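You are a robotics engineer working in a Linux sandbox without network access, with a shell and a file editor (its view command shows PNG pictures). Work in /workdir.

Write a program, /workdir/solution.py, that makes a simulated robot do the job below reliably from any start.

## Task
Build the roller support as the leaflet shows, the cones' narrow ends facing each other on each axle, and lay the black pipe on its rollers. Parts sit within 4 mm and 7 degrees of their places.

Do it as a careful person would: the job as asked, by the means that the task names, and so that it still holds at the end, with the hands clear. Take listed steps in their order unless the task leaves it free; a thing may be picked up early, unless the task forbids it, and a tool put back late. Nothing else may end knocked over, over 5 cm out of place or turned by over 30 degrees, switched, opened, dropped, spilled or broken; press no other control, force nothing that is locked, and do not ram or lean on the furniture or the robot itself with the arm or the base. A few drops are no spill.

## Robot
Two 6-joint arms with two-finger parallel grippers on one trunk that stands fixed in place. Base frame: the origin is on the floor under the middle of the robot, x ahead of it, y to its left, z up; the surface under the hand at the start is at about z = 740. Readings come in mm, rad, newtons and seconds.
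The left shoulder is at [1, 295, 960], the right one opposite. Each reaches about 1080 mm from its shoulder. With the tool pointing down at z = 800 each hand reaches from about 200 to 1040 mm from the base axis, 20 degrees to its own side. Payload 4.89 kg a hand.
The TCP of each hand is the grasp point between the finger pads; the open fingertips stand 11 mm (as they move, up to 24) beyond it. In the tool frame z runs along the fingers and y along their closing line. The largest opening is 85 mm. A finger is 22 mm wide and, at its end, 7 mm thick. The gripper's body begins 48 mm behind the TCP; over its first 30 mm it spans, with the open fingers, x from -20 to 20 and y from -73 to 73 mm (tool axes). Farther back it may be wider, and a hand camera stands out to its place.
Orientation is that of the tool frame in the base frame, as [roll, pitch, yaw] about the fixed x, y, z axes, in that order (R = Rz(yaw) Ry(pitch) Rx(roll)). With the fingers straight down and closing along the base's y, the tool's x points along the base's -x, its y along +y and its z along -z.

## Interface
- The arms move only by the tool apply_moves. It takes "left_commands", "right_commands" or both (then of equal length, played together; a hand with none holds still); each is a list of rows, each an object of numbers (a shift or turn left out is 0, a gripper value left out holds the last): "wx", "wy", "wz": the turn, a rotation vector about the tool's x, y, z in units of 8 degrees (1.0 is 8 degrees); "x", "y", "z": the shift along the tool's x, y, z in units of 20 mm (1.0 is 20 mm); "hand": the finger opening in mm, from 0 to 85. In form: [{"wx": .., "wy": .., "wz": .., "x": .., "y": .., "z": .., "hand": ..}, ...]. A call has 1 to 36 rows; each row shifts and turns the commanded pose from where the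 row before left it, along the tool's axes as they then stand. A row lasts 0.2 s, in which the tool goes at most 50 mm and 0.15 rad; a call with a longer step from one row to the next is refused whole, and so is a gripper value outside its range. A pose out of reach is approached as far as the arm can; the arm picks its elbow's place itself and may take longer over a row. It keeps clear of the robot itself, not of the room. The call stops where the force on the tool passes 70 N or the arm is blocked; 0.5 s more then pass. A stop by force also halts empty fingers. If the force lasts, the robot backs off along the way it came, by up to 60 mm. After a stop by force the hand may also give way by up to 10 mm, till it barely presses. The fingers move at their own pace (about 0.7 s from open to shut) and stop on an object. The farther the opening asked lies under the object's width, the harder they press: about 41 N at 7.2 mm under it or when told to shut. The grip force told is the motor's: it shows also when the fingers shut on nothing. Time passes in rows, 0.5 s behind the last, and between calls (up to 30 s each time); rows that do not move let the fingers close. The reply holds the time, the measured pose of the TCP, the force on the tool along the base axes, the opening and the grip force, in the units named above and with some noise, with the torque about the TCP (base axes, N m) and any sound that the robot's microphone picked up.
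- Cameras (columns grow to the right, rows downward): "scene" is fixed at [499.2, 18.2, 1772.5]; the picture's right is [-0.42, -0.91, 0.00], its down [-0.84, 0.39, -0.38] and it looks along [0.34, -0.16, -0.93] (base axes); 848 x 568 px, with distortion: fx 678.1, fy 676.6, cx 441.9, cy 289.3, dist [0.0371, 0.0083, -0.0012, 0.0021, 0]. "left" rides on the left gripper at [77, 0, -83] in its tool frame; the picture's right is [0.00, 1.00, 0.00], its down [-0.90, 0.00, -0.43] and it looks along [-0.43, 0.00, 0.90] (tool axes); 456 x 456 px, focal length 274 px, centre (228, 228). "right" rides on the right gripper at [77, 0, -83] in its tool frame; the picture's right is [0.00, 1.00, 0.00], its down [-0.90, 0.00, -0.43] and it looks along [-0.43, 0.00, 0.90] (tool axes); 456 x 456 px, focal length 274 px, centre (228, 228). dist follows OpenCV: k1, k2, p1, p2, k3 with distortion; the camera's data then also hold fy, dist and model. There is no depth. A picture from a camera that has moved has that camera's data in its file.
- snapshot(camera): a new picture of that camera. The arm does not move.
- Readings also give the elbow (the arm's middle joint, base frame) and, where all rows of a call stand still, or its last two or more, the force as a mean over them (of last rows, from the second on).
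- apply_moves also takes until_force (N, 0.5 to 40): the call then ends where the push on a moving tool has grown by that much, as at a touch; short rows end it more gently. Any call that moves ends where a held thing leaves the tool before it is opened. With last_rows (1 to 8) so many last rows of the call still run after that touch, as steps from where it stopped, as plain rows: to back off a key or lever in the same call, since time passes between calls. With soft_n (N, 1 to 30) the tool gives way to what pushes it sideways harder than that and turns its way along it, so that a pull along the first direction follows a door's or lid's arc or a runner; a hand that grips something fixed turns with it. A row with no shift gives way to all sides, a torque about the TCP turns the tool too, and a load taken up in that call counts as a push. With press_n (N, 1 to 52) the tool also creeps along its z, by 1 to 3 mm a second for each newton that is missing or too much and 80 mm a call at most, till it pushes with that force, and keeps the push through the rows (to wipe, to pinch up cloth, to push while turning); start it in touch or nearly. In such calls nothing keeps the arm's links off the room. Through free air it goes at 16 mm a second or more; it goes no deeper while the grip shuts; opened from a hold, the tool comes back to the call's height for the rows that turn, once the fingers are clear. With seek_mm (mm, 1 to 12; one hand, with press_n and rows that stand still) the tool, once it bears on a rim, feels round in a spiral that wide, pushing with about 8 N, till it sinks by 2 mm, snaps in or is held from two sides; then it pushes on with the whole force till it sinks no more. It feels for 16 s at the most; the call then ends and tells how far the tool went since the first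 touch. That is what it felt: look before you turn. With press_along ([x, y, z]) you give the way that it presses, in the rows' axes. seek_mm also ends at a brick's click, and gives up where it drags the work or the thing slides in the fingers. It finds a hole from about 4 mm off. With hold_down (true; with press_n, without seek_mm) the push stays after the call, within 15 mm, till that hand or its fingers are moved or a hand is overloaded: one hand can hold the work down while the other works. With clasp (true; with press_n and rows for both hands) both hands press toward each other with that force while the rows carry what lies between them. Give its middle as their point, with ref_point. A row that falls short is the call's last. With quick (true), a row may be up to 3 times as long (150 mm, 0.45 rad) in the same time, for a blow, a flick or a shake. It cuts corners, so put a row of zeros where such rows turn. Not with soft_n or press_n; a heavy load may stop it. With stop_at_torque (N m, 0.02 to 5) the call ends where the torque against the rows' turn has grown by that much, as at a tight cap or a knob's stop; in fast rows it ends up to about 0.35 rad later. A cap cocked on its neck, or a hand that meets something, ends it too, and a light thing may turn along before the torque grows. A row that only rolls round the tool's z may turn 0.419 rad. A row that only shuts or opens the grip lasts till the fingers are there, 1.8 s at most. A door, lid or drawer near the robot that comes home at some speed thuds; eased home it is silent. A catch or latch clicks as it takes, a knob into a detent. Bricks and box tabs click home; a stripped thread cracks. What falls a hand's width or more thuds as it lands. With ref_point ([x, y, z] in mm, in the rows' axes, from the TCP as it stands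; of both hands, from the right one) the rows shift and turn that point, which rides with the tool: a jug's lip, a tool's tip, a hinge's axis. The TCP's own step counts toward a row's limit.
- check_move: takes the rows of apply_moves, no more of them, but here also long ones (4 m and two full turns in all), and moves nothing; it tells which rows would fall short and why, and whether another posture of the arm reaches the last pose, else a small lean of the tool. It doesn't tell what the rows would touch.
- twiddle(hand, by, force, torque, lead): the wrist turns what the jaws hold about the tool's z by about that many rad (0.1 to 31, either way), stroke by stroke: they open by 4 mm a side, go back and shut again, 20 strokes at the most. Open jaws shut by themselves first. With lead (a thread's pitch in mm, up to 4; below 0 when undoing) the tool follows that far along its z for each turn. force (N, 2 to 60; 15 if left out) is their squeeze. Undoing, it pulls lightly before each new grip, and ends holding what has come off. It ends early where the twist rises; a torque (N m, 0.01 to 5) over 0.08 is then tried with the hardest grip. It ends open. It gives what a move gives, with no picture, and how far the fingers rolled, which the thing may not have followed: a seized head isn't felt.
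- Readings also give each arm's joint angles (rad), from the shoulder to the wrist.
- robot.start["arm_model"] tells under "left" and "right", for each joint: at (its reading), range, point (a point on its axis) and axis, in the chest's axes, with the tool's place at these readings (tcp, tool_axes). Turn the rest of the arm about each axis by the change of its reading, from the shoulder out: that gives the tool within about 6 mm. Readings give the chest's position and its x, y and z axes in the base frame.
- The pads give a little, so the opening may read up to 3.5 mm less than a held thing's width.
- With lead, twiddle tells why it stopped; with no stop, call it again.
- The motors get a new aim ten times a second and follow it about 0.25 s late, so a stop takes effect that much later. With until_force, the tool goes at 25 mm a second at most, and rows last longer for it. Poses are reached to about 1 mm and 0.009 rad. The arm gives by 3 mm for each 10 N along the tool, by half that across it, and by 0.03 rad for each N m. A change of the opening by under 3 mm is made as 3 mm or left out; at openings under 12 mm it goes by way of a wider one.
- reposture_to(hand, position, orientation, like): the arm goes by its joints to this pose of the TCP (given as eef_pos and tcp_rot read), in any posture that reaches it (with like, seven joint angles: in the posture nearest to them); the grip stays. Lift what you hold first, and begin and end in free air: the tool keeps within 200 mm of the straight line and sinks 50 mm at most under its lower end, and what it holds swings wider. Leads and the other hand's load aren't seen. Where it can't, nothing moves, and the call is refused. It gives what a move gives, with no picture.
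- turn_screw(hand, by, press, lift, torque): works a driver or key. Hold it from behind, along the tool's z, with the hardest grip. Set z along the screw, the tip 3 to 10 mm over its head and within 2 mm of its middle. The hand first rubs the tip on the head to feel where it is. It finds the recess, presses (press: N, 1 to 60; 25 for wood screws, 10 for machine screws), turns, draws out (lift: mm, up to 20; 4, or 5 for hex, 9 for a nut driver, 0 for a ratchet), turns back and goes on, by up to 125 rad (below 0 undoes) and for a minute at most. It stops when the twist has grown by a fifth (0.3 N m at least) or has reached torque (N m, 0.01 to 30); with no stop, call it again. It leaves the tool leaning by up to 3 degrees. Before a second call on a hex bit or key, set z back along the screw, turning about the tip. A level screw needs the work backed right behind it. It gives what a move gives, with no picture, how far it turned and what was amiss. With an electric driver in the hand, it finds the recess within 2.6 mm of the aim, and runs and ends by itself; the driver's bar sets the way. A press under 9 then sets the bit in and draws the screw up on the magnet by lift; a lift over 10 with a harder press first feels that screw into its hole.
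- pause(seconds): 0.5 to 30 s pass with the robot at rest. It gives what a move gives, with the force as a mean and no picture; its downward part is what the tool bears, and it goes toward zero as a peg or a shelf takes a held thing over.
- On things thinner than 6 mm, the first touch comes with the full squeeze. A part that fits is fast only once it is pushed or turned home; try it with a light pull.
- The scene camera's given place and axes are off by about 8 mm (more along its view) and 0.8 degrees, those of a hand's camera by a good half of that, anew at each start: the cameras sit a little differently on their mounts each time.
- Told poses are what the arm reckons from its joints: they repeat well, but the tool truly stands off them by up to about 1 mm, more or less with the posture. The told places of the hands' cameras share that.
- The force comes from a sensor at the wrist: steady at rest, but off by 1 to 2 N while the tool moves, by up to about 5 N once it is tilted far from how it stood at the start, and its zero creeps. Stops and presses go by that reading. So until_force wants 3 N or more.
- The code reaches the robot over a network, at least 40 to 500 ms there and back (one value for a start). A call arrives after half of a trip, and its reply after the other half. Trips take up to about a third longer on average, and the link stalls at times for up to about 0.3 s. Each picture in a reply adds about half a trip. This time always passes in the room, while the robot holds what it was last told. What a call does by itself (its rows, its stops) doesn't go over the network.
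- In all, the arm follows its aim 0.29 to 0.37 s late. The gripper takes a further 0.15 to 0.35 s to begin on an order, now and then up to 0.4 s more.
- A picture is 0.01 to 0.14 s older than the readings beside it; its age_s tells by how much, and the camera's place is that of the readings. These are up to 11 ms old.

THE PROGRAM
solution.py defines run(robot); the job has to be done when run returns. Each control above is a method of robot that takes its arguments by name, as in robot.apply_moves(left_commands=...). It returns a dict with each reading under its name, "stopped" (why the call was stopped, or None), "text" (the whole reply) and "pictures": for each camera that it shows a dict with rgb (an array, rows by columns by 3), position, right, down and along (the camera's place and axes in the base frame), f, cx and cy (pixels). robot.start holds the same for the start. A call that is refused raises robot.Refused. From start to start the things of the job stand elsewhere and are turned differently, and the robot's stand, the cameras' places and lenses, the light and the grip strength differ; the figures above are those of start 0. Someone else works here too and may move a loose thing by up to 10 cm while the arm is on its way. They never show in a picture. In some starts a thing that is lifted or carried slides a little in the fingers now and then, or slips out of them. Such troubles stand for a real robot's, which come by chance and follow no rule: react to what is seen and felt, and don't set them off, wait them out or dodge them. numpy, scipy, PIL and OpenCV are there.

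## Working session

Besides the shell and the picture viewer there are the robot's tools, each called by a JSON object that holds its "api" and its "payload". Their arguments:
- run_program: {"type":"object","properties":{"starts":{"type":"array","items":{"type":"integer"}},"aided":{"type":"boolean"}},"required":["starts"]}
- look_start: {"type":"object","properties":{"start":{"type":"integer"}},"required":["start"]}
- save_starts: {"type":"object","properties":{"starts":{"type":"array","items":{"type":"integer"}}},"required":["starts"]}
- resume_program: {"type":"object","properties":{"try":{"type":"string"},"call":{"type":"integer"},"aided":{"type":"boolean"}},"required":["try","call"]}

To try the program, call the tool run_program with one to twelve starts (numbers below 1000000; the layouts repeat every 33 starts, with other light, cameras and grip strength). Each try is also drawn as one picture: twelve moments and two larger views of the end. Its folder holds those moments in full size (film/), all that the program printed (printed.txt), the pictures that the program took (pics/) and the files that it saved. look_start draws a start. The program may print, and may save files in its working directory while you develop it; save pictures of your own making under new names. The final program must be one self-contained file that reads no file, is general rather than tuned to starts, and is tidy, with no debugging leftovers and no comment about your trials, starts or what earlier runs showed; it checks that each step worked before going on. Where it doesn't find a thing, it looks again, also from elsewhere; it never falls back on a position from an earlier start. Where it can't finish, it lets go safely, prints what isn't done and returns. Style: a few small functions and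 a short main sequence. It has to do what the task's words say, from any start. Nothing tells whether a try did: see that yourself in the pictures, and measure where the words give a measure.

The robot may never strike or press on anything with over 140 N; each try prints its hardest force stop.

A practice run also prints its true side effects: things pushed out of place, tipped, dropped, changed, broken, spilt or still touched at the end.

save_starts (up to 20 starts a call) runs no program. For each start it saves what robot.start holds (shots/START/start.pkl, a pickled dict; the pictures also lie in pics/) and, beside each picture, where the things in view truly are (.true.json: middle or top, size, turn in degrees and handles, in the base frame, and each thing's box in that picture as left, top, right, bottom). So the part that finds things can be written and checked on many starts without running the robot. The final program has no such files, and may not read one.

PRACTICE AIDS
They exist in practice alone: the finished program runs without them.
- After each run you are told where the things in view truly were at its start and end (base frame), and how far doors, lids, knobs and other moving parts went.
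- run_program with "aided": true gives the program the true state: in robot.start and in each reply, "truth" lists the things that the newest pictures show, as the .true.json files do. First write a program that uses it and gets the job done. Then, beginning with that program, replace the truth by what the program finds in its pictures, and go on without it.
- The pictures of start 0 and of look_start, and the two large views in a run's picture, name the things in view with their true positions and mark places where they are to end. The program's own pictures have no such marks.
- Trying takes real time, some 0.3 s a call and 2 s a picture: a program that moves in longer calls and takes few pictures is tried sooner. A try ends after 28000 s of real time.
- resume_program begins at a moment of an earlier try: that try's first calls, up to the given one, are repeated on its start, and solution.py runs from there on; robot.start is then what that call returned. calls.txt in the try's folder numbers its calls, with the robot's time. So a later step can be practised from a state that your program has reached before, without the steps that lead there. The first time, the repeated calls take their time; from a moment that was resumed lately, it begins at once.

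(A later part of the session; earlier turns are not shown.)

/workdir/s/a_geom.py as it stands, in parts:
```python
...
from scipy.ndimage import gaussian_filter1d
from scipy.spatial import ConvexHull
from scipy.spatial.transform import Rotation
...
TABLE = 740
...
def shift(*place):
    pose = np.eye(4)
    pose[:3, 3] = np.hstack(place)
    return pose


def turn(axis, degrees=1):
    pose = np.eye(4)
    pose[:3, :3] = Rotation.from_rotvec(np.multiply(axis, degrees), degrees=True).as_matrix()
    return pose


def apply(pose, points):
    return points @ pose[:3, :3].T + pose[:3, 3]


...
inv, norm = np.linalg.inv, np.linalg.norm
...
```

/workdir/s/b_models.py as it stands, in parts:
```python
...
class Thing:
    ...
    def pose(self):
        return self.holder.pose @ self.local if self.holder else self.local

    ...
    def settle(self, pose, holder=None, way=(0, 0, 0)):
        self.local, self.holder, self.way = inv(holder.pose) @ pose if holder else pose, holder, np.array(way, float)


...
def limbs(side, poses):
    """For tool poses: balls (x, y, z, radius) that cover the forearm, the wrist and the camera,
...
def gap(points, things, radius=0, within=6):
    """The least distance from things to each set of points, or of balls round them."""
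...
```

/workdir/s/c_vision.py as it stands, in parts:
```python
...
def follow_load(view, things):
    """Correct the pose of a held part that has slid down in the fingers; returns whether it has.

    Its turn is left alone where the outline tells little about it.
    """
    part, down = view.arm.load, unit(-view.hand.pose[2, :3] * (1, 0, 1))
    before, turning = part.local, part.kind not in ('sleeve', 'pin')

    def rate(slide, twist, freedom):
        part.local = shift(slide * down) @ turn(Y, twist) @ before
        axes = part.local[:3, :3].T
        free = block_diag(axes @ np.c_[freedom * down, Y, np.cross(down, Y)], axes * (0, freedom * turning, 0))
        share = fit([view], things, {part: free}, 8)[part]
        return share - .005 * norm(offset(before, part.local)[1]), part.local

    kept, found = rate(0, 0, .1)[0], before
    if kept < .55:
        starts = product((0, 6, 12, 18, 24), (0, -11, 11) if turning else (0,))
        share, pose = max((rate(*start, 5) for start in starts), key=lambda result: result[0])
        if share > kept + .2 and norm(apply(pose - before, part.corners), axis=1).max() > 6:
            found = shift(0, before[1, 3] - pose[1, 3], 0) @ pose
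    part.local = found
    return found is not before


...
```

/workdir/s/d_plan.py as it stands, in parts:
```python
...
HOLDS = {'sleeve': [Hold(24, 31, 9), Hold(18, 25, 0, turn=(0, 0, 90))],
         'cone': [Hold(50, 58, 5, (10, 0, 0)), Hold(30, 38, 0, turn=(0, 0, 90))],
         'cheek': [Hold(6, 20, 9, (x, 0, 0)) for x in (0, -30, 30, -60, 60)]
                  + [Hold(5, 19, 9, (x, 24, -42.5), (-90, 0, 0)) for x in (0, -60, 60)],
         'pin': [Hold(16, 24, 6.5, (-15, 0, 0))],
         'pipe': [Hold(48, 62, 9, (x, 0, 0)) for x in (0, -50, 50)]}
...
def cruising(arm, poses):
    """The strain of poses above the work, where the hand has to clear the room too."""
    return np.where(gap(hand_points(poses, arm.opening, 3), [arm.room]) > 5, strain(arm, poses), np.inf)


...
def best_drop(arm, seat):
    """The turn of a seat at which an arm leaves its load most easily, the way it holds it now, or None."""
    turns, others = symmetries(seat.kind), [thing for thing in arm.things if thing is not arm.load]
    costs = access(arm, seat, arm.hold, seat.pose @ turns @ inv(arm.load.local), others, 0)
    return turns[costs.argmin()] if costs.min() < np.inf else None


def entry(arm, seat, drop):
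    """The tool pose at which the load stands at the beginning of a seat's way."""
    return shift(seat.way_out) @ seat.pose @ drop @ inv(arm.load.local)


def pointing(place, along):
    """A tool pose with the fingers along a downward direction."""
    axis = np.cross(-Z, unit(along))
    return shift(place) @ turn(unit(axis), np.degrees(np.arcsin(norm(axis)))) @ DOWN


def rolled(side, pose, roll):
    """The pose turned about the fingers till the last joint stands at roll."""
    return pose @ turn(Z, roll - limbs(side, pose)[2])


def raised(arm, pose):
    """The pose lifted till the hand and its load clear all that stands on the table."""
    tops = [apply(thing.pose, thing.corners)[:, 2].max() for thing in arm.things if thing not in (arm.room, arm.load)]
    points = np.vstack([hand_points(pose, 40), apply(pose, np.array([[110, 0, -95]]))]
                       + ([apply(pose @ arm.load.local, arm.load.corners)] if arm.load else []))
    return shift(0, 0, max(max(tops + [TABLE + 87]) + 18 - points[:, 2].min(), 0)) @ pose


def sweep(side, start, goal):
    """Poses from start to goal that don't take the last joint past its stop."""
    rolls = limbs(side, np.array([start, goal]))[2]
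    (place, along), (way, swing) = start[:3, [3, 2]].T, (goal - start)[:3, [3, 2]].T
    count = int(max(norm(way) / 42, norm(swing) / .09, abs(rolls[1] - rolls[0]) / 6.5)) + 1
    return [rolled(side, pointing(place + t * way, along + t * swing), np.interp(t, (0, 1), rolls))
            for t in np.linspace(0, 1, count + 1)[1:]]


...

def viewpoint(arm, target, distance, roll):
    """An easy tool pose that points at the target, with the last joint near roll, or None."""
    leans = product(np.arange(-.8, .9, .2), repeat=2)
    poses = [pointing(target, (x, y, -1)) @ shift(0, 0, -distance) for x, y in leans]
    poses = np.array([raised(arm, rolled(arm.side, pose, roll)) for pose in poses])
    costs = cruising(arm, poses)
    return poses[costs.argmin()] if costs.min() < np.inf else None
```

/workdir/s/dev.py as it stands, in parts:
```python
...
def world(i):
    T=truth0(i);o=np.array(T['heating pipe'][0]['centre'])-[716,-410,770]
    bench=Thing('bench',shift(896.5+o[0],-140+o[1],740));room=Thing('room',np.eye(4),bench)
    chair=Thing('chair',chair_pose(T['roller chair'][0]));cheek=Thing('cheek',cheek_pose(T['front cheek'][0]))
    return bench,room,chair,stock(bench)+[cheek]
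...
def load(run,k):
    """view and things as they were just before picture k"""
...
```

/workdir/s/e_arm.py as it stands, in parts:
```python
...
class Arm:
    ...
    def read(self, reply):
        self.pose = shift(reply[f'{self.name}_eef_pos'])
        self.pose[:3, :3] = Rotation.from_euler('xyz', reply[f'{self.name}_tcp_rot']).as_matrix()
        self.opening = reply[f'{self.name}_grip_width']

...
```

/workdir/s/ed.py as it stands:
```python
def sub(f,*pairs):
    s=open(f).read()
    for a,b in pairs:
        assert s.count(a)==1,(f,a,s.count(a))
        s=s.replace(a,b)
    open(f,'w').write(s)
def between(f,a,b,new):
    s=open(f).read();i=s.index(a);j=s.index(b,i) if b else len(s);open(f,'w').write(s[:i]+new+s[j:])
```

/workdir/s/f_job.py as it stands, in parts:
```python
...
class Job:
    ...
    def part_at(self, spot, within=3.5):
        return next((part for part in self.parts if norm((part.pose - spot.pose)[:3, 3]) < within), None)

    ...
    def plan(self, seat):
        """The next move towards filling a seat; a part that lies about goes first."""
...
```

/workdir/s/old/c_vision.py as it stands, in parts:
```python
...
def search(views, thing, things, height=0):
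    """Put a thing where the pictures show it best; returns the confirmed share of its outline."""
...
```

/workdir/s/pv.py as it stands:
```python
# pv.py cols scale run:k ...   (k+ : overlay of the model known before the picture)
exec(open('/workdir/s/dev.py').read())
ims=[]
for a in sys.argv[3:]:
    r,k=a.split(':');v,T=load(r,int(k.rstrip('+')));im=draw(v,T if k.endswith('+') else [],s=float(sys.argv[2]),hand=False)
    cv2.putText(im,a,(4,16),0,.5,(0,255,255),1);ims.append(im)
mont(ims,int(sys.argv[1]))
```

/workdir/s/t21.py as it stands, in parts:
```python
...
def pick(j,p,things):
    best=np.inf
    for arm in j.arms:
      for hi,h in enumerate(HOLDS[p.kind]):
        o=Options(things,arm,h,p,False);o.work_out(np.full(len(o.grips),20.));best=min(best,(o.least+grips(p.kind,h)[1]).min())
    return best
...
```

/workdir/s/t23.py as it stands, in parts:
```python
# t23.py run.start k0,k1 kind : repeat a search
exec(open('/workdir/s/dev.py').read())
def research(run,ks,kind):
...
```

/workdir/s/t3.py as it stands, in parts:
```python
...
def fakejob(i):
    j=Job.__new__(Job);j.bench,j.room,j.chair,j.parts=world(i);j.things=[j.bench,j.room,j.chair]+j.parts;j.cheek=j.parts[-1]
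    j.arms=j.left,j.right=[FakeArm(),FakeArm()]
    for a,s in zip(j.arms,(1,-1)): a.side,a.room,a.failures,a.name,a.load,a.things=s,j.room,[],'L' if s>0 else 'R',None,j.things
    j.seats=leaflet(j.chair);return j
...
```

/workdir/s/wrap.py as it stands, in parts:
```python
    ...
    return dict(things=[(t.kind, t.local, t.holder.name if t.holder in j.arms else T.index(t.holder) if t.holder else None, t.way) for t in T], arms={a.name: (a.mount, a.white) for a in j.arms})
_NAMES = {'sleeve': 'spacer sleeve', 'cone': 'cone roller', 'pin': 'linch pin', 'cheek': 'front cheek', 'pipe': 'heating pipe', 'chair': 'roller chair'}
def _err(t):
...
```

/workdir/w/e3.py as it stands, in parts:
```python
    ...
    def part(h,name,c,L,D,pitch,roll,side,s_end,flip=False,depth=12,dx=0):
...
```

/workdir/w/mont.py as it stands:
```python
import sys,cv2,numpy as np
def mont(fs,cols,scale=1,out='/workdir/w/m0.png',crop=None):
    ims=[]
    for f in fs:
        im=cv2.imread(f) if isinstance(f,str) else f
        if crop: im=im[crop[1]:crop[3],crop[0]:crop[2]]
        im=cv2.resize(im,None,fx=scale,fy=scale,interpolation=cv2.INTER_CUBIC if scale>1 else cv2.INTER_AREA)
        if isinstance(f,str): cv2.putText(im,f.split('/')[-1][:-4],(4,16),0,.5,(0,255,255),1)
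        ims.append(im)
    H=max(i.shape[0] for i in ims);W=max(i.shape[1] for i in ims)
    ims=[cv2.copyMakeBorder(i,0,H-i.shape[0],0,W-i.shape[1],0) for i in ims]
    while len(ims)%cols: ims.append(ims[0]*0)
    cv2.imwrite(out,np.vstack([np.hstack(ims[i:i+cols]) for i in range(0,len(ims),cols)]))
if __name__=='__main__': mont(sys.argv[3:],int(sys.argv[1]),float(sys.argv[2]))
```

```bash
cd /workdir/s; python3 chk.py 31; grep -h "PLAN\|held p" ../runs/031*/log.txt | cut -c1-170 | sed 's/from.*held/held/' | head -40
```

```text
== 031_start3 BAD 1.2 1.1 1.2 1.2 30.4 30.6 77.9 78.1 196.6/70 391.7/0 294.6/0 328.3/12 

== 031_start5 BAD 1.2 1.3 1.1 1.2 30.5 30.3 77.6 78.5 182.6/1 468.9/0 371.2/0 274.8/7 

== 031_start14 BAD 1.4 1.5 1.0 1.1 30.3 29.7 78.8 77.2 177.6/6 342.8/0 378.3/0 265.9/-77 

  85.0 c26 PLAN sleeve right cost 5.3 hold 0 held [-8.5 0 21.2] axis [-1.0 0 0.1] 0.6s
 125.2 c36   held p13 sleeve 0.80[-1.3 0.5 0 0 0 0] 1  err[-0.2 -0.9 -0.1] tilt90/90
 130.0 c38   held p14 sleeve 0.79[-1.2 0.5 0 0 0 0] 1  err[-0.2 -0.6 0] tilt90/90
 150.4 c46 PLAN sleeve right cost 5.9 hold 0 held [-8.5 0 21.2] axis [-1.0 0 0.1] 0.4s
 174.4 c54   held p17 sleeve 0.76[-0.6 0.4 0 0 0 0] 1  err[-0.5 0.3 0] tilt90/90
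 179.1 c56   held p18 sleeve 0.77[-0.3 0.4 0 0 0 0] 1  err[0 0.4 -0.1] tilt90/90
 201.2 c65 PLAN cone right cost 4.2 hold 0 held [10.0 0 18.9] axis [-1.0 0 0] 0.6s
 233.8 c74   held p21 cone 0.65[-0.1 0.3 0 0 0 0] 1  err[0.2 1.1 0.1] tilt90/90
 239.1 c76   held p22 cone 0.77[-0.2 0.4 0 0 0 0] 1  err[0.1 0.5 -0.1] tilt90/90
 257.7 c84 PLAN cone right cost 4.3 hold 0 held [10.0 0 18.9] axis [-1.0 0 0] 0.5s
 289.9 c93   held p25 cone 0.48[-0.5 0.2 0 0 0 0] 16  err[0.4 0.4 0.6] tilt90/90
 295.7 c95   held p26 cone 0.73[-0.3 0.1 0 0 0 0] 1  err[-0.2 0 -0.1] tilt90/90
  77.5 c26 PLAN sleeve right cost 5.3 hold 0 held [-8.5 0 21.2] axis [-1.0 0 0.1] 0.6s
 110.9 c35   held p13 sleeve 0.68[0.2 0.1 0 0 0 0] 1  err[0.4 0.5 0.2] tilt91/90
 115.0 c37   held p14 sleeve 0.76[-0.1 -0.2 0 0 0 0] 1  err[0.3 1.3 -0.1] tilt91/90
 132.7 c45 PLAN sleeve right cost 5.5 hold 0 held [-8.5 0 21.2] axis [-1.0 0 0.1] 0.4s
 152.0 c53   held p17 sleeve 0.70[-0.5 -0.1 0 0 0 0] 1  err[0.5 1.0 -0.7] tilt90/90
 156.2 c55   held p18 sleeve 0.71[-1.0 0 0 0 0 0] 1  err[0.7 0.9 -0.5] tilt90/90
 175.0 c64 PLAN cone right cost 4.2 hold 0 held [10.0 0 18.9] axis [-1.0 0 0] 0.7s
 199.5 c72   held p21 cone 0.80[-0.4 0 0 0 0 0] 1  err[-0.5 0.9 -0.1] tilt90/90
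 204.3 c74   held p22 cone 0.83[-0.8 0.1 0 0 0 0] 1  err[-0.2 0.4 -0.3] tilt90/90
 221.2 c82 PLAN cone right cost 4.3 hold 0 held [10.0 0 18.9] axis [-1.0 0 0] 0.6s
 249.2 c91   held p25 cone 0.73[-0.5 -0.2 0 0 0 0] 1  err[-0.3 0.7 0.8] tilt90/90
 254.0 c93   held p26 cone 0.83[-0.8 0 0 0 0 0] 1  err[0.2 0.9 0.3] tilt90/90
  75.0 c26 PLAN sleeve right cost 5.3 hold 0 held [-8.5 0 21.2] axis [-1.0 0 0.1] 0.6s
 106.1 c35   held p13 sleeve 0.69[0.2 0.1 0 0 0 0] 1  err[-0.5 -0.2 -0.1] tilt90/90
 110.0 c37   held p14 sleeve 0.69[-0.1 0.1 0 0 0 0] 1  err[-0.5 -0.4 0.4] tilt90/90
 127.5 c45 PLAN sleeve right cost 5.7 hold 0 held [-8.5 0 21.2] axis [-1.0 0 0.3] 0.4s
 148.6 c53   held p17 sleeve 0.83[0.6 -0.4 0 0 0 0] 1  err[0.3 -0.3 -0.8] tilt88/90
 152.7 c55   held p18 sleeve 0.80[0 -0.1 0 0 0 0] 1  err[0.2 -0.3 0] tilt88/90
 170.4 c63 PLAN cone right cost 4.2 hold 0 held [10.0 0 18.9] axis [-1.0 0 0] 0.6s
 192.9 c71   held p21 cone 0.77[-0.1 -0.1 0 0 0 0] 1  err[0.1 0.2 0.2] tilt90/90
 197.3 c73   held p22 cone 0.85[-0.6 -0.1 0 0 0 0] 1  err[-0.5 0.2 -0.5] tilt90/90
 213.1 c81 PLAN cone right cost 4.3 hold 0 held [10.0 0 18.9] axis [-1.0 0 0] 0.5s
 239.4 c90   held p25 cone 0.82[-0.4 -0.2 0 0 0 0] 1  err[-0.3 0.2 0.8] tilt90/90
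 243.9 c92   held p26 cone 0.82[-0.5 -0.3 0 0 0 0] 1  err[-0.4 0.4 0] tilt90/90
```

```bash
cd /workdir/s; python3 - <<'E'
exec(open('ed.py').read())
between('d_plan.py','def sweep(','def viewpoint(','''def sweep(side, start, goal, bends=()):
    """Poses from start to goal, by way of the bends, that don't take the last joint past its stop."""
    rolls = limbs(side, np.array([start, goal]))[2]
    along, swing = start[:3, 2], (goal - start)[:3, 2]
    places = np.array([start[:3, 3], *bends, goal[:3, 3]])
    ends = np.r_[0, np.cumsum(norm(np.diff(places, axis=0), axis=1))]
    count = int(max(ends[-1] / (22 if len(bends) else 42), norm(swing) / .09, abs(rolls[1] - rolls[0]) / 6.5)) + 1
    return [rolled(side, pointing([np.interp(t * ends[-1], ends, values) for values in places.T], along + t * swing),
                   np.interp(t, (0, 1), rolls)) for t in np.linspace(0, 1, count + 1)[1:]]


def bypass(arm, start, end):
    """The bends of a level way on which the load passes round the other things rather than over them."""
    grid = apply(arm.room.pose, np.array(list(product(range(-235, -30, 28), range(-392, 393, 28), [0]))))
    nodes = np.vstack([start[:3, 3], end[:3, 3], grid]) * (1, 1, 0) + (TABLE + 35) * Z
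    lengths, size = norm(nodes[:, None] - nodes, axis=-1), norm(arm.load.corners, axis=1).max() + 25
    a, b = np.nonzero(lengths < 90)
    others = [thing for thing in arm.things if thing not in (arm.room, arm.load)]
    crowding = 1 - gap(np.linspace(nodes[a], nodes[b], 4, axis=1), others, within=size).clip(0) / size
    costs = np.zeros_like(lengths)
    costs[a, b] = lengths[a, b] * (.15 + crowding ** 2)
    following, way = dijkstra(costs, indices=1, return_predecessors=True)[1], [0]
    while following[way[-1]] > 1:
        way.append(following[way[-1]])
    return nodes[way[1:]] * (1, 1, 0) + min(start[2, 3], end[2, 3]) * Z


def route(arm, goal):
    """A path above the things on the table that keeps the arm off the room, and how much it strains the arm."""
    side, start, end = arm.side, raised(arm, arm.aim), raised(arm, goal)
    hub = pointing((640, arm.room.pose[1, 3] + 200 * side, TABLE + 165), -Z)
    stops = [start, *(rolled(side, hub, roll) for roll in limbs(side, np.array([start, end]))[2]), end]
    choices = [(sweep(side, start, end), 0), ([pose for a, b in zip(stops, stops[1:]) for pose in sweep(side, a, b)], .5)]
    if arm.load:
        choices.append((sweep(side, start, end, bypass(arm, start, end)), -1.5))
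    paths = []
    for poses, detour in choices:
        path = np.array([raised(arm, pose) for pose in poses])
        costs = cruising(arm, path)
        paths.append(([start, *path, goal], costs.max() - costs[[0, -1]].max().clip(max=50) + detour))
    return min(paths, key=lambda found: found[1])


''')
sub('a_geom.py',("from scipy.spatial import","from scipy.sparse.csgraph import dijkstra\nfrom scipy.spatial import"))
E
cat > t25.py <<'E'
exec(open('/workdir/s/t3.py').read().split("\nif __name__")[0])
ims=[]
for i in map(int,sys.argv[1:]):
    j=fakejob(i);im=np.full((300,620,3),255,np.uint8);o=j.bench.pose[:3,3]
    px=lambda P:np.round(np.c_[300-(P[:,1]-o[1])*.62,100-(P[:,0]-o[0])*.62]).astype(np.int32)
    for t in j.things:
        for s in t.solids[:1 if t.kind=='room' else None]: cv2.polylines(im,[cv2.convexHull(px(apply(t.pose,s.corners)))],True,(120,120,120))
    out=[]
    for seat in j.seats:
      while not j.part_at(seat):
        m=j.plan(seat);a=m.arm;a.opening=m.hold.width;tool=m.part.pose@m.pick@m.grip;a.aim=shift(m.part.way_out)@tool;a.pose=tool
        m.part.settle(m.part.pose@m.pick,a);a.load,a.hold=m.part,m.hold;d=best_drop(a,m.seat);t0=time.time();path,c=route(a,raised(a,entry(a,m.seat,d)));out.append(f'{c:.1f}')
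        cv2.polylines(im,[px(np.array([(p@m.part.local)[:3,3] for p in path]))],False,{'sleeve':(0,160,255),'cone':(0,160,0),'pin':(255,0,0),'cheek':(0,0,255),'pipe':(0,0,0)}[seat.kind])
        a.load=None;m.part.settle(m.seat.pose,m.seat.holder,m.seat.way)
    print(i,*out,f'{time.time()-t0:.1f}s');ims.append(im)
mont(ims,2)
E
python3 t25.py 0 1 8 10 13 5
```

```text
0 -1.5 -1.5 -1.5 -1.5 -1.5 -1.5 -1.5 -1.5 -1.5 -1.5 -1.5 0.5 -1.5 0.1s
1 0.0 -1.5 -1.5 -1.1 -1.5 -1.5 0.0 -1.5 -1.0 -1.5 -1.5 0.5 -1.5 0.1s
8 -1.5 -1.5 -1.5 -1.5 -1.5 -1.5 -1.5 -1.5 -1.5 -1.5 -1.5 -1.5 0.2s
10 -1.5 -1.5 -1.5 -1.5 -1.5 -0.9 -1.5 -1.5 -1.5 -1.5 -1.4 -1.4 -1.5 0.1s
13 -1.5 0.0 -1.5 -1.5 -1.5 -0.5 -1.5 0.0 -1.5 -0.8 0.5 -1.5 0.1s
5 -1.5 -1.5 -1.5 -1.5 -1.5 -1.5 -1.5 -1.5 -1.5 -1.5 -1.5 -1.5 -1.5 0.3s
```

View /workdir/w/m0.png

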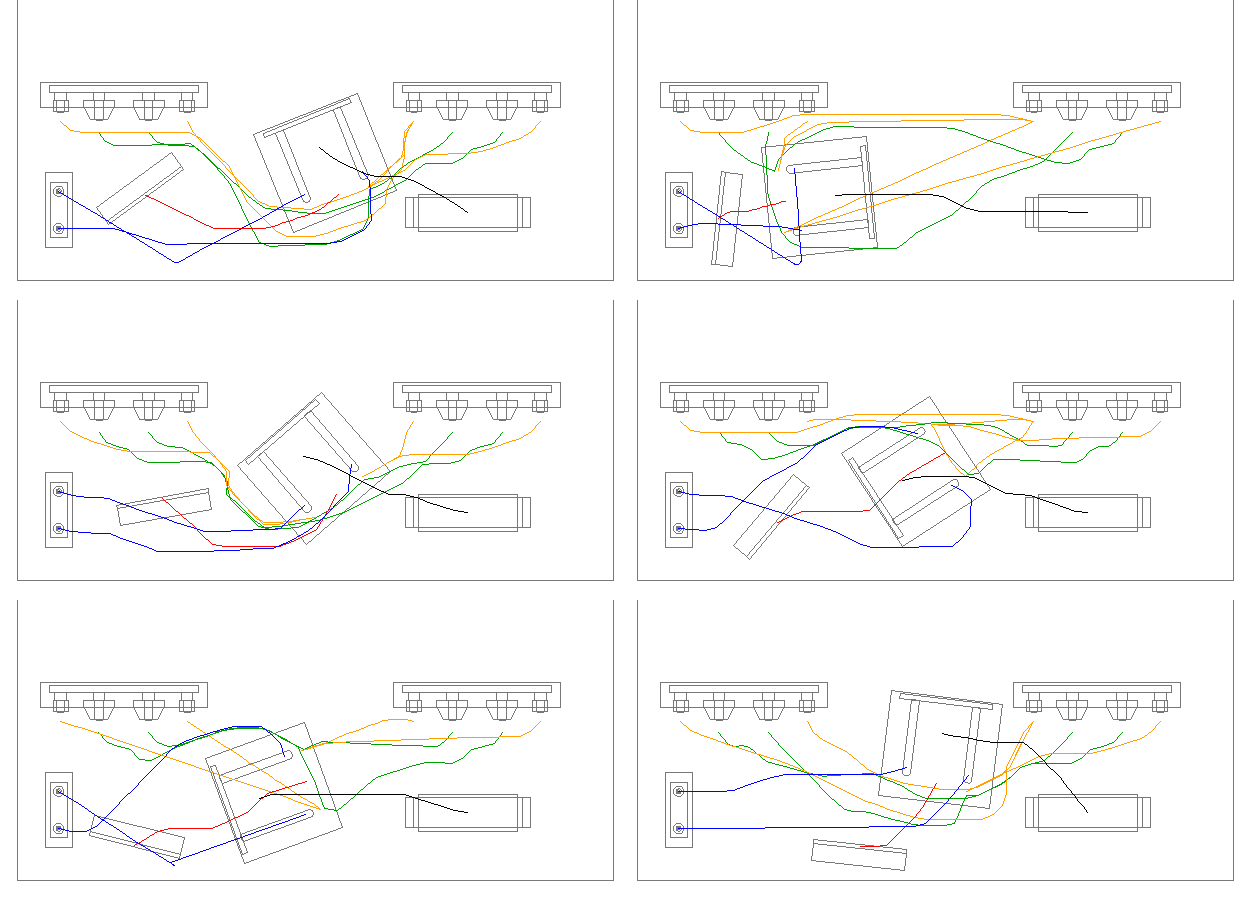

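```bash
cd /workdir/s; python3 - <<'E'
exec(open('ed.py').read())
sub('d_plan.py',("    costs[a, b] = lengths[a, b] * (.15 + crowding ** 2)\n","    brink = (arm.room.pose[0, 3] - 170 - nodes[b, 0]).clip(0) / 110\n    costs[a, b] = lengths[a, b] * (.15 + crowding ** 2 + brink ** 2)\n"),
("hub = pointing((640, arm.room.pose[1, 3] + 200 * side, TABLE + 165), -Z)","hub = pointing(apply(arm.room.pose, np.array([-170, 200 * side, 165])), -Z)"),("bypass(arm, start, end)), -1.5))","bypass(arm, start, end)), -4))"))
E
(python3 t25.py 0 1 8 10 13 5 2 9 > /tmp/a.txt & python3 t25.py 20 21 22 23 24 25 26 27 >/tmp/b.txt; wait); cat /tmp/a.txt /tmp/b.txt; awk '$1>562 && $1<690' ../runs/030_start12/log.txt | cut -c1-190 | grep -v "STOP.*force on"; awk '$1>378 && $1<470' ../runs/030_start13/log.txt | cut -c1-200
```

```text
0 -4.0 -4.0 -4.0 -4.0 -4.0 -4.0 -4.0 -4.0 -4.0 -4.0 -4.0 inf -4.0 0.2s
1 0.0 -4.0 -2.9 -3.6 -4.0 -4.0 0.0 -4.0 -3.5 -4.0 -4.0 inf -4.0 0.2s
8 -4.0 -4.0 -4.0 -4.0 -4.0 -4.0 -4.0 -4.0 -4.0 -4.0 -4.0 -4.0 0.3s
10 -4.0 -4.0 -4.0 -4.0 -4.0 -3.4 -4.0 -4.0 -4.0 -4.0 -3.9 -4.0 -4.0 0.5s
13 -4.0 0.0 -4.0 -4.0 -4.0 -3.0 -4.0 0.0 -3.5 -3.3 0.6 -4.0 0.2s
5 -4.0 -4.0 -4.0 -4.0 -4.0 -4.0 -4.0 -4.0 -4.0 -4.0 -4.0 -4.0 -4.0 0.2s
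2 -2.9 -4.0 -3.4 -3.6 -4.0 -4.0 0.0 -4.0 -4.0 0.0 -4.0 -4.0 0.6s
9 -4.0 -4.0 -4.0 -4.0 -4.0 -4.0 -4.0 -4.0 -3.5 -4.0 -4.0 -4.0 -4.0 0.5s
20 -4.0 -4.0 -4.0 -4.0 -4.0 -4.0 -4.0 -4.0 -4.0 -4.0 -4.0 -4.0 -4.0 0.5s
21 -4.0 -4.0 -4.0 -4.0 -4.0 -4.0 -4.0 -4.0 -4.0 -4.0 -4.0 -4.0 0.7s
22 -4.0 -4.0 -4.0 -4.0 -4.0 -4.0 -4.0 -4.0 -4.0 -4.0 -4.0 -4.0 0.3s
23 -4.0 -4.0 -4.0 -4.0 -3.9 -3.5 -4.0 -4.0 -3.8 -4.0 -4.0 -2.8 -4.0 0.2s
24 -4.0 -4.0 -4.0 -4.0 -4.0 -4.0 -4.0 -4.0 -4.0 -4.0 -4.0 -4.0 0.1s
25 -4.0 -4.0 -4.0 -4.0 -4.0 -4.0 -4.0 -4.0 -4.0 -4.0 -4.0 -4.0 0.1s
26 -4.0 -4.0 -4.0 -4.0 -4.0 -4.0 -4.0 -4.0 -4.0 -4.0 -4.0 -4.0 0.1s
27 -4.0 -4.0 -4.0 -4.0 -4.0 0.0 -4.0 -4.0 -4.0 -4.0 -4.0 0.0 -4.0 0.1s
 562.8 c194   search p60 cone 0.85 [871.6 -3.9 759.5 -11.5 -27.4 -44.5] None err[0.6 0.1 -0.5] tilt119/61 1.3s
 562.8 c194 PLAN cone right cost 2.7 hold 0 from [871.6 -3.9 759.5] to [734.1 -181.4 795.0] held [12.2 0 14.7] axis [-0.9 0 -0.4] 0.3s
 573.9 c197   see p61 cone 0.78[-0.8 -0.3 0.4 0 0 0] 0.85[-1.2 -0.4 0.7 0 0 0] -> err[-0.3 0.5 -0.5] tilt119/61 
 594.2 c203   held p62 cone 0.21[-1.5 0 0 0 0 0] 16  err[-0.1 2.2 7.8] tilt115/90
 594.2 c203   see p62 chair 0.67[0.5 0.3 0 0 0 0] 0.64[0.6 0.3 0 0 0 -0.1] -> err[0.4 -0.7 0.5] tilt0/0 
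 599.5 c205   held p63 cone 0.15[-0.9 -0.8 0 0 0 0] 16 SLID [0 14.3 0] [2.0 0 3.0] err[0 -0.6 5.2] tilt110/104
 608.2 c210  TROUBLE slide_home False
 616.2 c215  TROUBLE slide_home False
 624.4 c220  TROUBLE slide_home False
 633.4 c225  TROUBLE slide_home False
 641.5 c230  TROUBLE slide_home False
 653.2 c234   search p65 chair 0.91 [789.4 -240.3 740.0 0 0 -85.0] None err[0 -0.7 0.5] tilt0/0 2.1s
 671.3 c240   search p68 chair 0.87 [789.4 -239.9 740.0 0 0 -85.1] None err[0.1 -0.2 0.5] tilt0/0 4.7s
 680.3 c241   STOP right row 16 (right hand): the held thing left the tool; the comm [745.0, -117.3, 917.0] F [0.8, 0.1, 0.6] w 10.8
 680.3 c241  TROUBLE in travel Missing the cone is not where it was
 379.0 c135   search p38 cone 0.97 [747.7 143.2 755.0 0.5 90.0 -0.5] None err[-0.3 -0.8 0] tilt0/180 1.7s
 379.0 c135 PLAN cone left cost 11.2 hold 0 from [747.7 143.2 755.0] to [881.5 154.4 794.4] held [-2.4 0 10.9] axis [-0.6 0 0.8] 5.0s
 388.9 c137   see p39 cone 0.93[0 0.2 -0.1 0 0 0] 0.93[0 0.2 -0.1 -0.1 0 0] -> err[-0.4 -0.6 0] tilt0/180 
 410.1 c143   held p40 cone 0.11[-0.1 0.2 0 0 0 0] 16  err[0.4 0.4 1.3] tilt90/90
 410.1 c143   see p40 bench 0.81[1.0 0.3 0 0 0 0] 0.81[1.1 0.4 0 0 0 0] ->  
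 415.2 c145   held p41 cone 0.05[0 0 0 0 0 0] 16  err[1.0 0.2 1.9] tilt90/90
 424.6 c149   STOP left row 8 (left hand): the force on the tool changed by as much [871.0, 155.3, 800.2] F [-1.0, 2.9, 1.5] w 49.2
 424.6 c149   home F [-1.0, 2.9, 1.5] off [-0.1 0.4 1.8] axis [1.0 0 0]
 429.1 c153   see p42 cone 0.52[-4.5 0 0.1 0 0.1 0] 0.63[-3.2 -0.1 -0.9 -0.3 2.1 -0.1] -> err[-4.3 0.3 2.2] tilt90/89 
 429.1 c153  TROUBLE in put Missing the cone is not where it was
 443.5 c159   search p44 chair 0.96 [722.0 21.6 740.0 0 0 109.8] None err[0.1 0.1 0.5] tilt0/0 2.1s
 460.7 c165   search p47 chair 0.94 [721.7 21.6 740.0 0 0 109.8] None err[-0.2 0 0.5] tilt0/0 3.9s
```

```bash
cd /workdir/s; python3 - <<'E'
exec(open('ed.py').read())
between('d_plan.py','def route(','    if arm.load:\n        choices','''def route(arm, goal):
    """A path above the things on the table that keeps the arm off the room, and how much it strains the arm."""
    side, start, end = arm.side, raised(arm, arm.aim), raised(arm, goal)
    choices = [(sweep(side, start, end), 0)]
    for x, detour in ((-170, .5), (-250, 2)):
        hub = pointing(apply(arm.room.pose, np.array([x, 200 * side, 165])), -Z)
        stops = [start, *(rolled(side, hub, roll) for roll in limbs(side, np.array([start, end]))[2]), end]
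        choices.append(([pose for a, b in zip(stops, stops[1:]) for pose in sweep(side, a, b)], detour))
''')
E
python3 pv.py 4 .85 30.12:61+ 30.12:62+ 30.12:63+ 30.13:41+;  python3 t25.py 0 1; python3 pv.py 4 .85 30.12:61+ 30.12:62+ 30.12:63+ 30.13:41+
```

```text
0 -4.0 -4.0 -4.0 -4.0 -4.0 -4.0 -4.0 -4.0 -4.0 -4.0 -4.0 2.0 -4.0 0.1s
1 0.0 -4.0 -2.9 -3.6 -4.0 -4.0 0.0 -4.0 -3.5 -4.0 -4.0 2.0 -4.0 0.1s
```

View /workdir/w/m0.png

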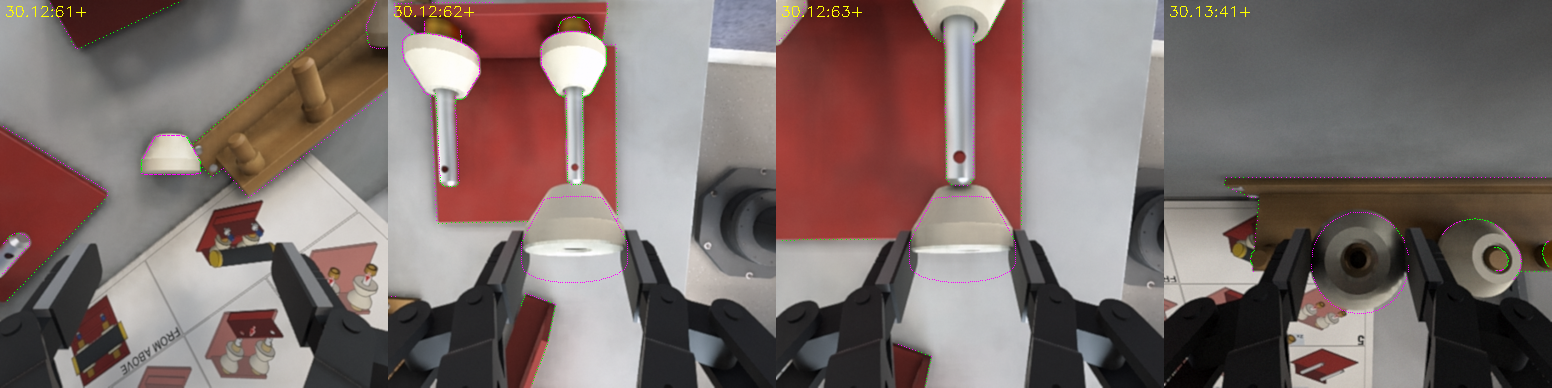

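```bash
cd /workdir/s; python3 - <<'E'
exec(open('ed.py').read())
sub('c_vision.py',("        part.local = shift(slide * down) @ turn(Y, twist) @ before\n","        part.local = shift(pivot + slide * down) @ turn(Y, twist) @ shift(-pivot) @ before\n"),
("    before, turning = part.local, part.kind not in ('sleeve', 'pin')\n","    before, turning = part.local, part.kind not in ('sleeve', 'pin')\n    pivot = apply(before, np.array(view.arm.hold.middle))\n"),
("(0, -11, 11) if turning","(0, -11, 11, -24, 24) if turning"),("share - .005 * norm(offset","share - .004 * norm(offset"))
E
cat > t26.py <<'E'
# regression of follow_load on recorded pictures
exec(open('/workdir/s/dev.py').read())
import re
NAMES={'sleeve':'spacer sleeve','cone':'cone roller','pin':'linch pin','cheek':'front cheek','pipe':'heating pipe'}
n=0
for d in sorted(sum((glob.glob(f'/workdir/runs/{int(a):03d}*') for a in sys.argv[1:]),[])):
    run=d.split('/')[-1].replace('_start','.')
    for l in open(d+'/log.txt'):
        m=re.search(r'held p(\d+) (\w+)',l)
        if not m: continue
        v,T=load(run,int(m[1]));p=[t for t in T if t.holder is v.arm][0];v.arm.load=p;v.arm.hold=HOLDS[p.kind][0]
        def err():
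            c=apply(p.pose,(p.corners.min(0)+p.corners.max(0))/2);x=min((x for x in v.d['truth'] if x['name']==NAMES[p.kind]),key=lambda x:norm(c-x['centre']))
            t=np.degrees(np.arccos(np.clip(p.pose[2,0 if p.kind!='cheek' else 2],-1,1)));return norm(c-x['centre']),x['tilt'],t
        try: e0=err()
        except ValueError: continue
        r=follow_load(v,T);e1=err();n+=1
        if r or e0[0]>3.5: print(run,m[1],p.kind,'SLID' if r else 'kept',f'{e0[0]:.1f}->{e1[0]:.1f} tilt true {e0[1]} {e0[2]:.0f}->{e1[2]:.0f}',flush=True)
print(n)
E
(timeout 550 python3 t26.py 30 25 31 > /tmp/a.txt & timeout 550 python3 t26.py 23 27 28 >/tmp/b.txt; wait); cat /tmp/a.txt /tmp/b.txt
```

```text
025.12 17 sleeve SLID 18.9->1.0 tilt true 86 90->90
025.13 17 sleeve SLID 20.1->0.9 tilt true 90 90->90
030.12 62 cone kept 8.1->8.1 tilt true 115 90->90
030.12 63 cone kept 7.6->7.6 tilt true 110 90->90
112
023.1 73 cheek kept 3.7->3.7 tilt true 0 0->0
023.1 74 cheek kept 4.0->4.0 tilt true 0 0->0
023.1 77 cheek kept 3.9->3.9 tilt true 1 0->0
023.1 78 cheek kept 4.5->4.5 tilt true 1 0->0
023.1 84 cheek kept 4.5->4.5 tilt true 0 0->0
023.1 85 cheek kept 3.6->3.6 tilt true 0 0->0
023.1 91 cheek kept 4.0->4.0 tilt true 0 0->0
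023.1 92 cheek kept 4.0->4.0 tilt true 0 0->0
023.1 95 cheek kept 4.5->4.5 tilt true 0 0->0
023.1 96 cheek kept 3.9->3.9 tilt true 0 0->0
023.1 112 cheek SLID 2.8->2.0 tilt true 3 0->5
023.1 123 cheek SLID 6.4->3.1 tilt true 3 0->5
023.2 49 cheek SLID 5.3->1.8 tilt true 1 0->1
023.2 78 cheek kept 4.0->4.0 tilt true 0 0->0
023.2 79 cheek kept 4.1->4.1 tilt true 0 0->0
023.2 92 cheek kept 5.2->5.2 tilt true 2 0->0
023.2 93 cheek kept 4.2->4.2 tilt true 0 0->0
023.2 107 cheek kept 43.4->43.4 tilt true 91 90->90
023.2 108 cheek kept 43.3->43.3 tilt true 90 90->90
023.3 43 cheek kept 4.7->4.7 tilt true 0 0->0
023.3 53 pin kept 8.8->8.8 tilt true 176 180->180
023.3 59 pin kept 8.3->8.3 tilt true 179 180->180
023.3 60 pin kept 8.9->8.9 tilt true 179 180->180
023.5 34 sleeve SLID 12.4->3.2 tilt true 100 90->90
023.5 48 sleeve SLID 6.7->3.5 tilt true 94 90->90
023.5 49 sleeve kept 4.2->4.2 tilt true 94 90->90
023.5 103 cheek kept 58.0->58.0 tilt true 90 90->90
023.5 104 cheek kept 58.0->58.0 tilt true 90 90->90
023.5 117 cheek kept 42.9->42.9 tilt true 90 90->90
023.5 118 cheek kept 42.7->42.7 tilt true 90 90->90
023.5 157 cheek kept 12.9->12.9 tilt true 1 0->0
023.5 158 cheek kept 13.9->13.9 tilt true 2 0->0
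023.5 164 cheek kept 14.2->14.2 tilt true 2 0->0
023.5 165 cheek kept 14.6->14.6 tilt true 2 0->0
023.5 171 cheek kept 14.3->14.3 tilt true 2 0->0
023.5 172 cheek kept 14.3->14.3 tilt true 2 0->0
023.5 175 cheek kept 4.2->4.2 tilt true 0 0->0
023.5 176 cheek kept 4.7->4.7 tilt true 0 0->0
023.5 182 cheek kept 4.3->4.3 tilt true 0 0->0
023.5 183 cheek kept 4.5->4.5 tilt true 0 0->0
023.5 189 cheek kept 3.9->3.9 tilt true 0 0->0
023.5 190 cheek kept 4.4->4.4 tilt true 0 0->0
023.6 75 cheek kept 4.0->4.0 tilt true 1 0->0
023.6 78 cheek kept 3.8->3.8 tilt true 1 0->0
023.6 79 cheek kept 3.7->3.7 tilt true 1 0->0
023.6 86 cheek kept 3.7->3.7 tilt true 1 0->0
028.2 56 cheek kept 3.9->3.9 tilt true 0 0->0
028.3 46 cheek kept 5.4->5.4 tilt true 0 0->0
418
```

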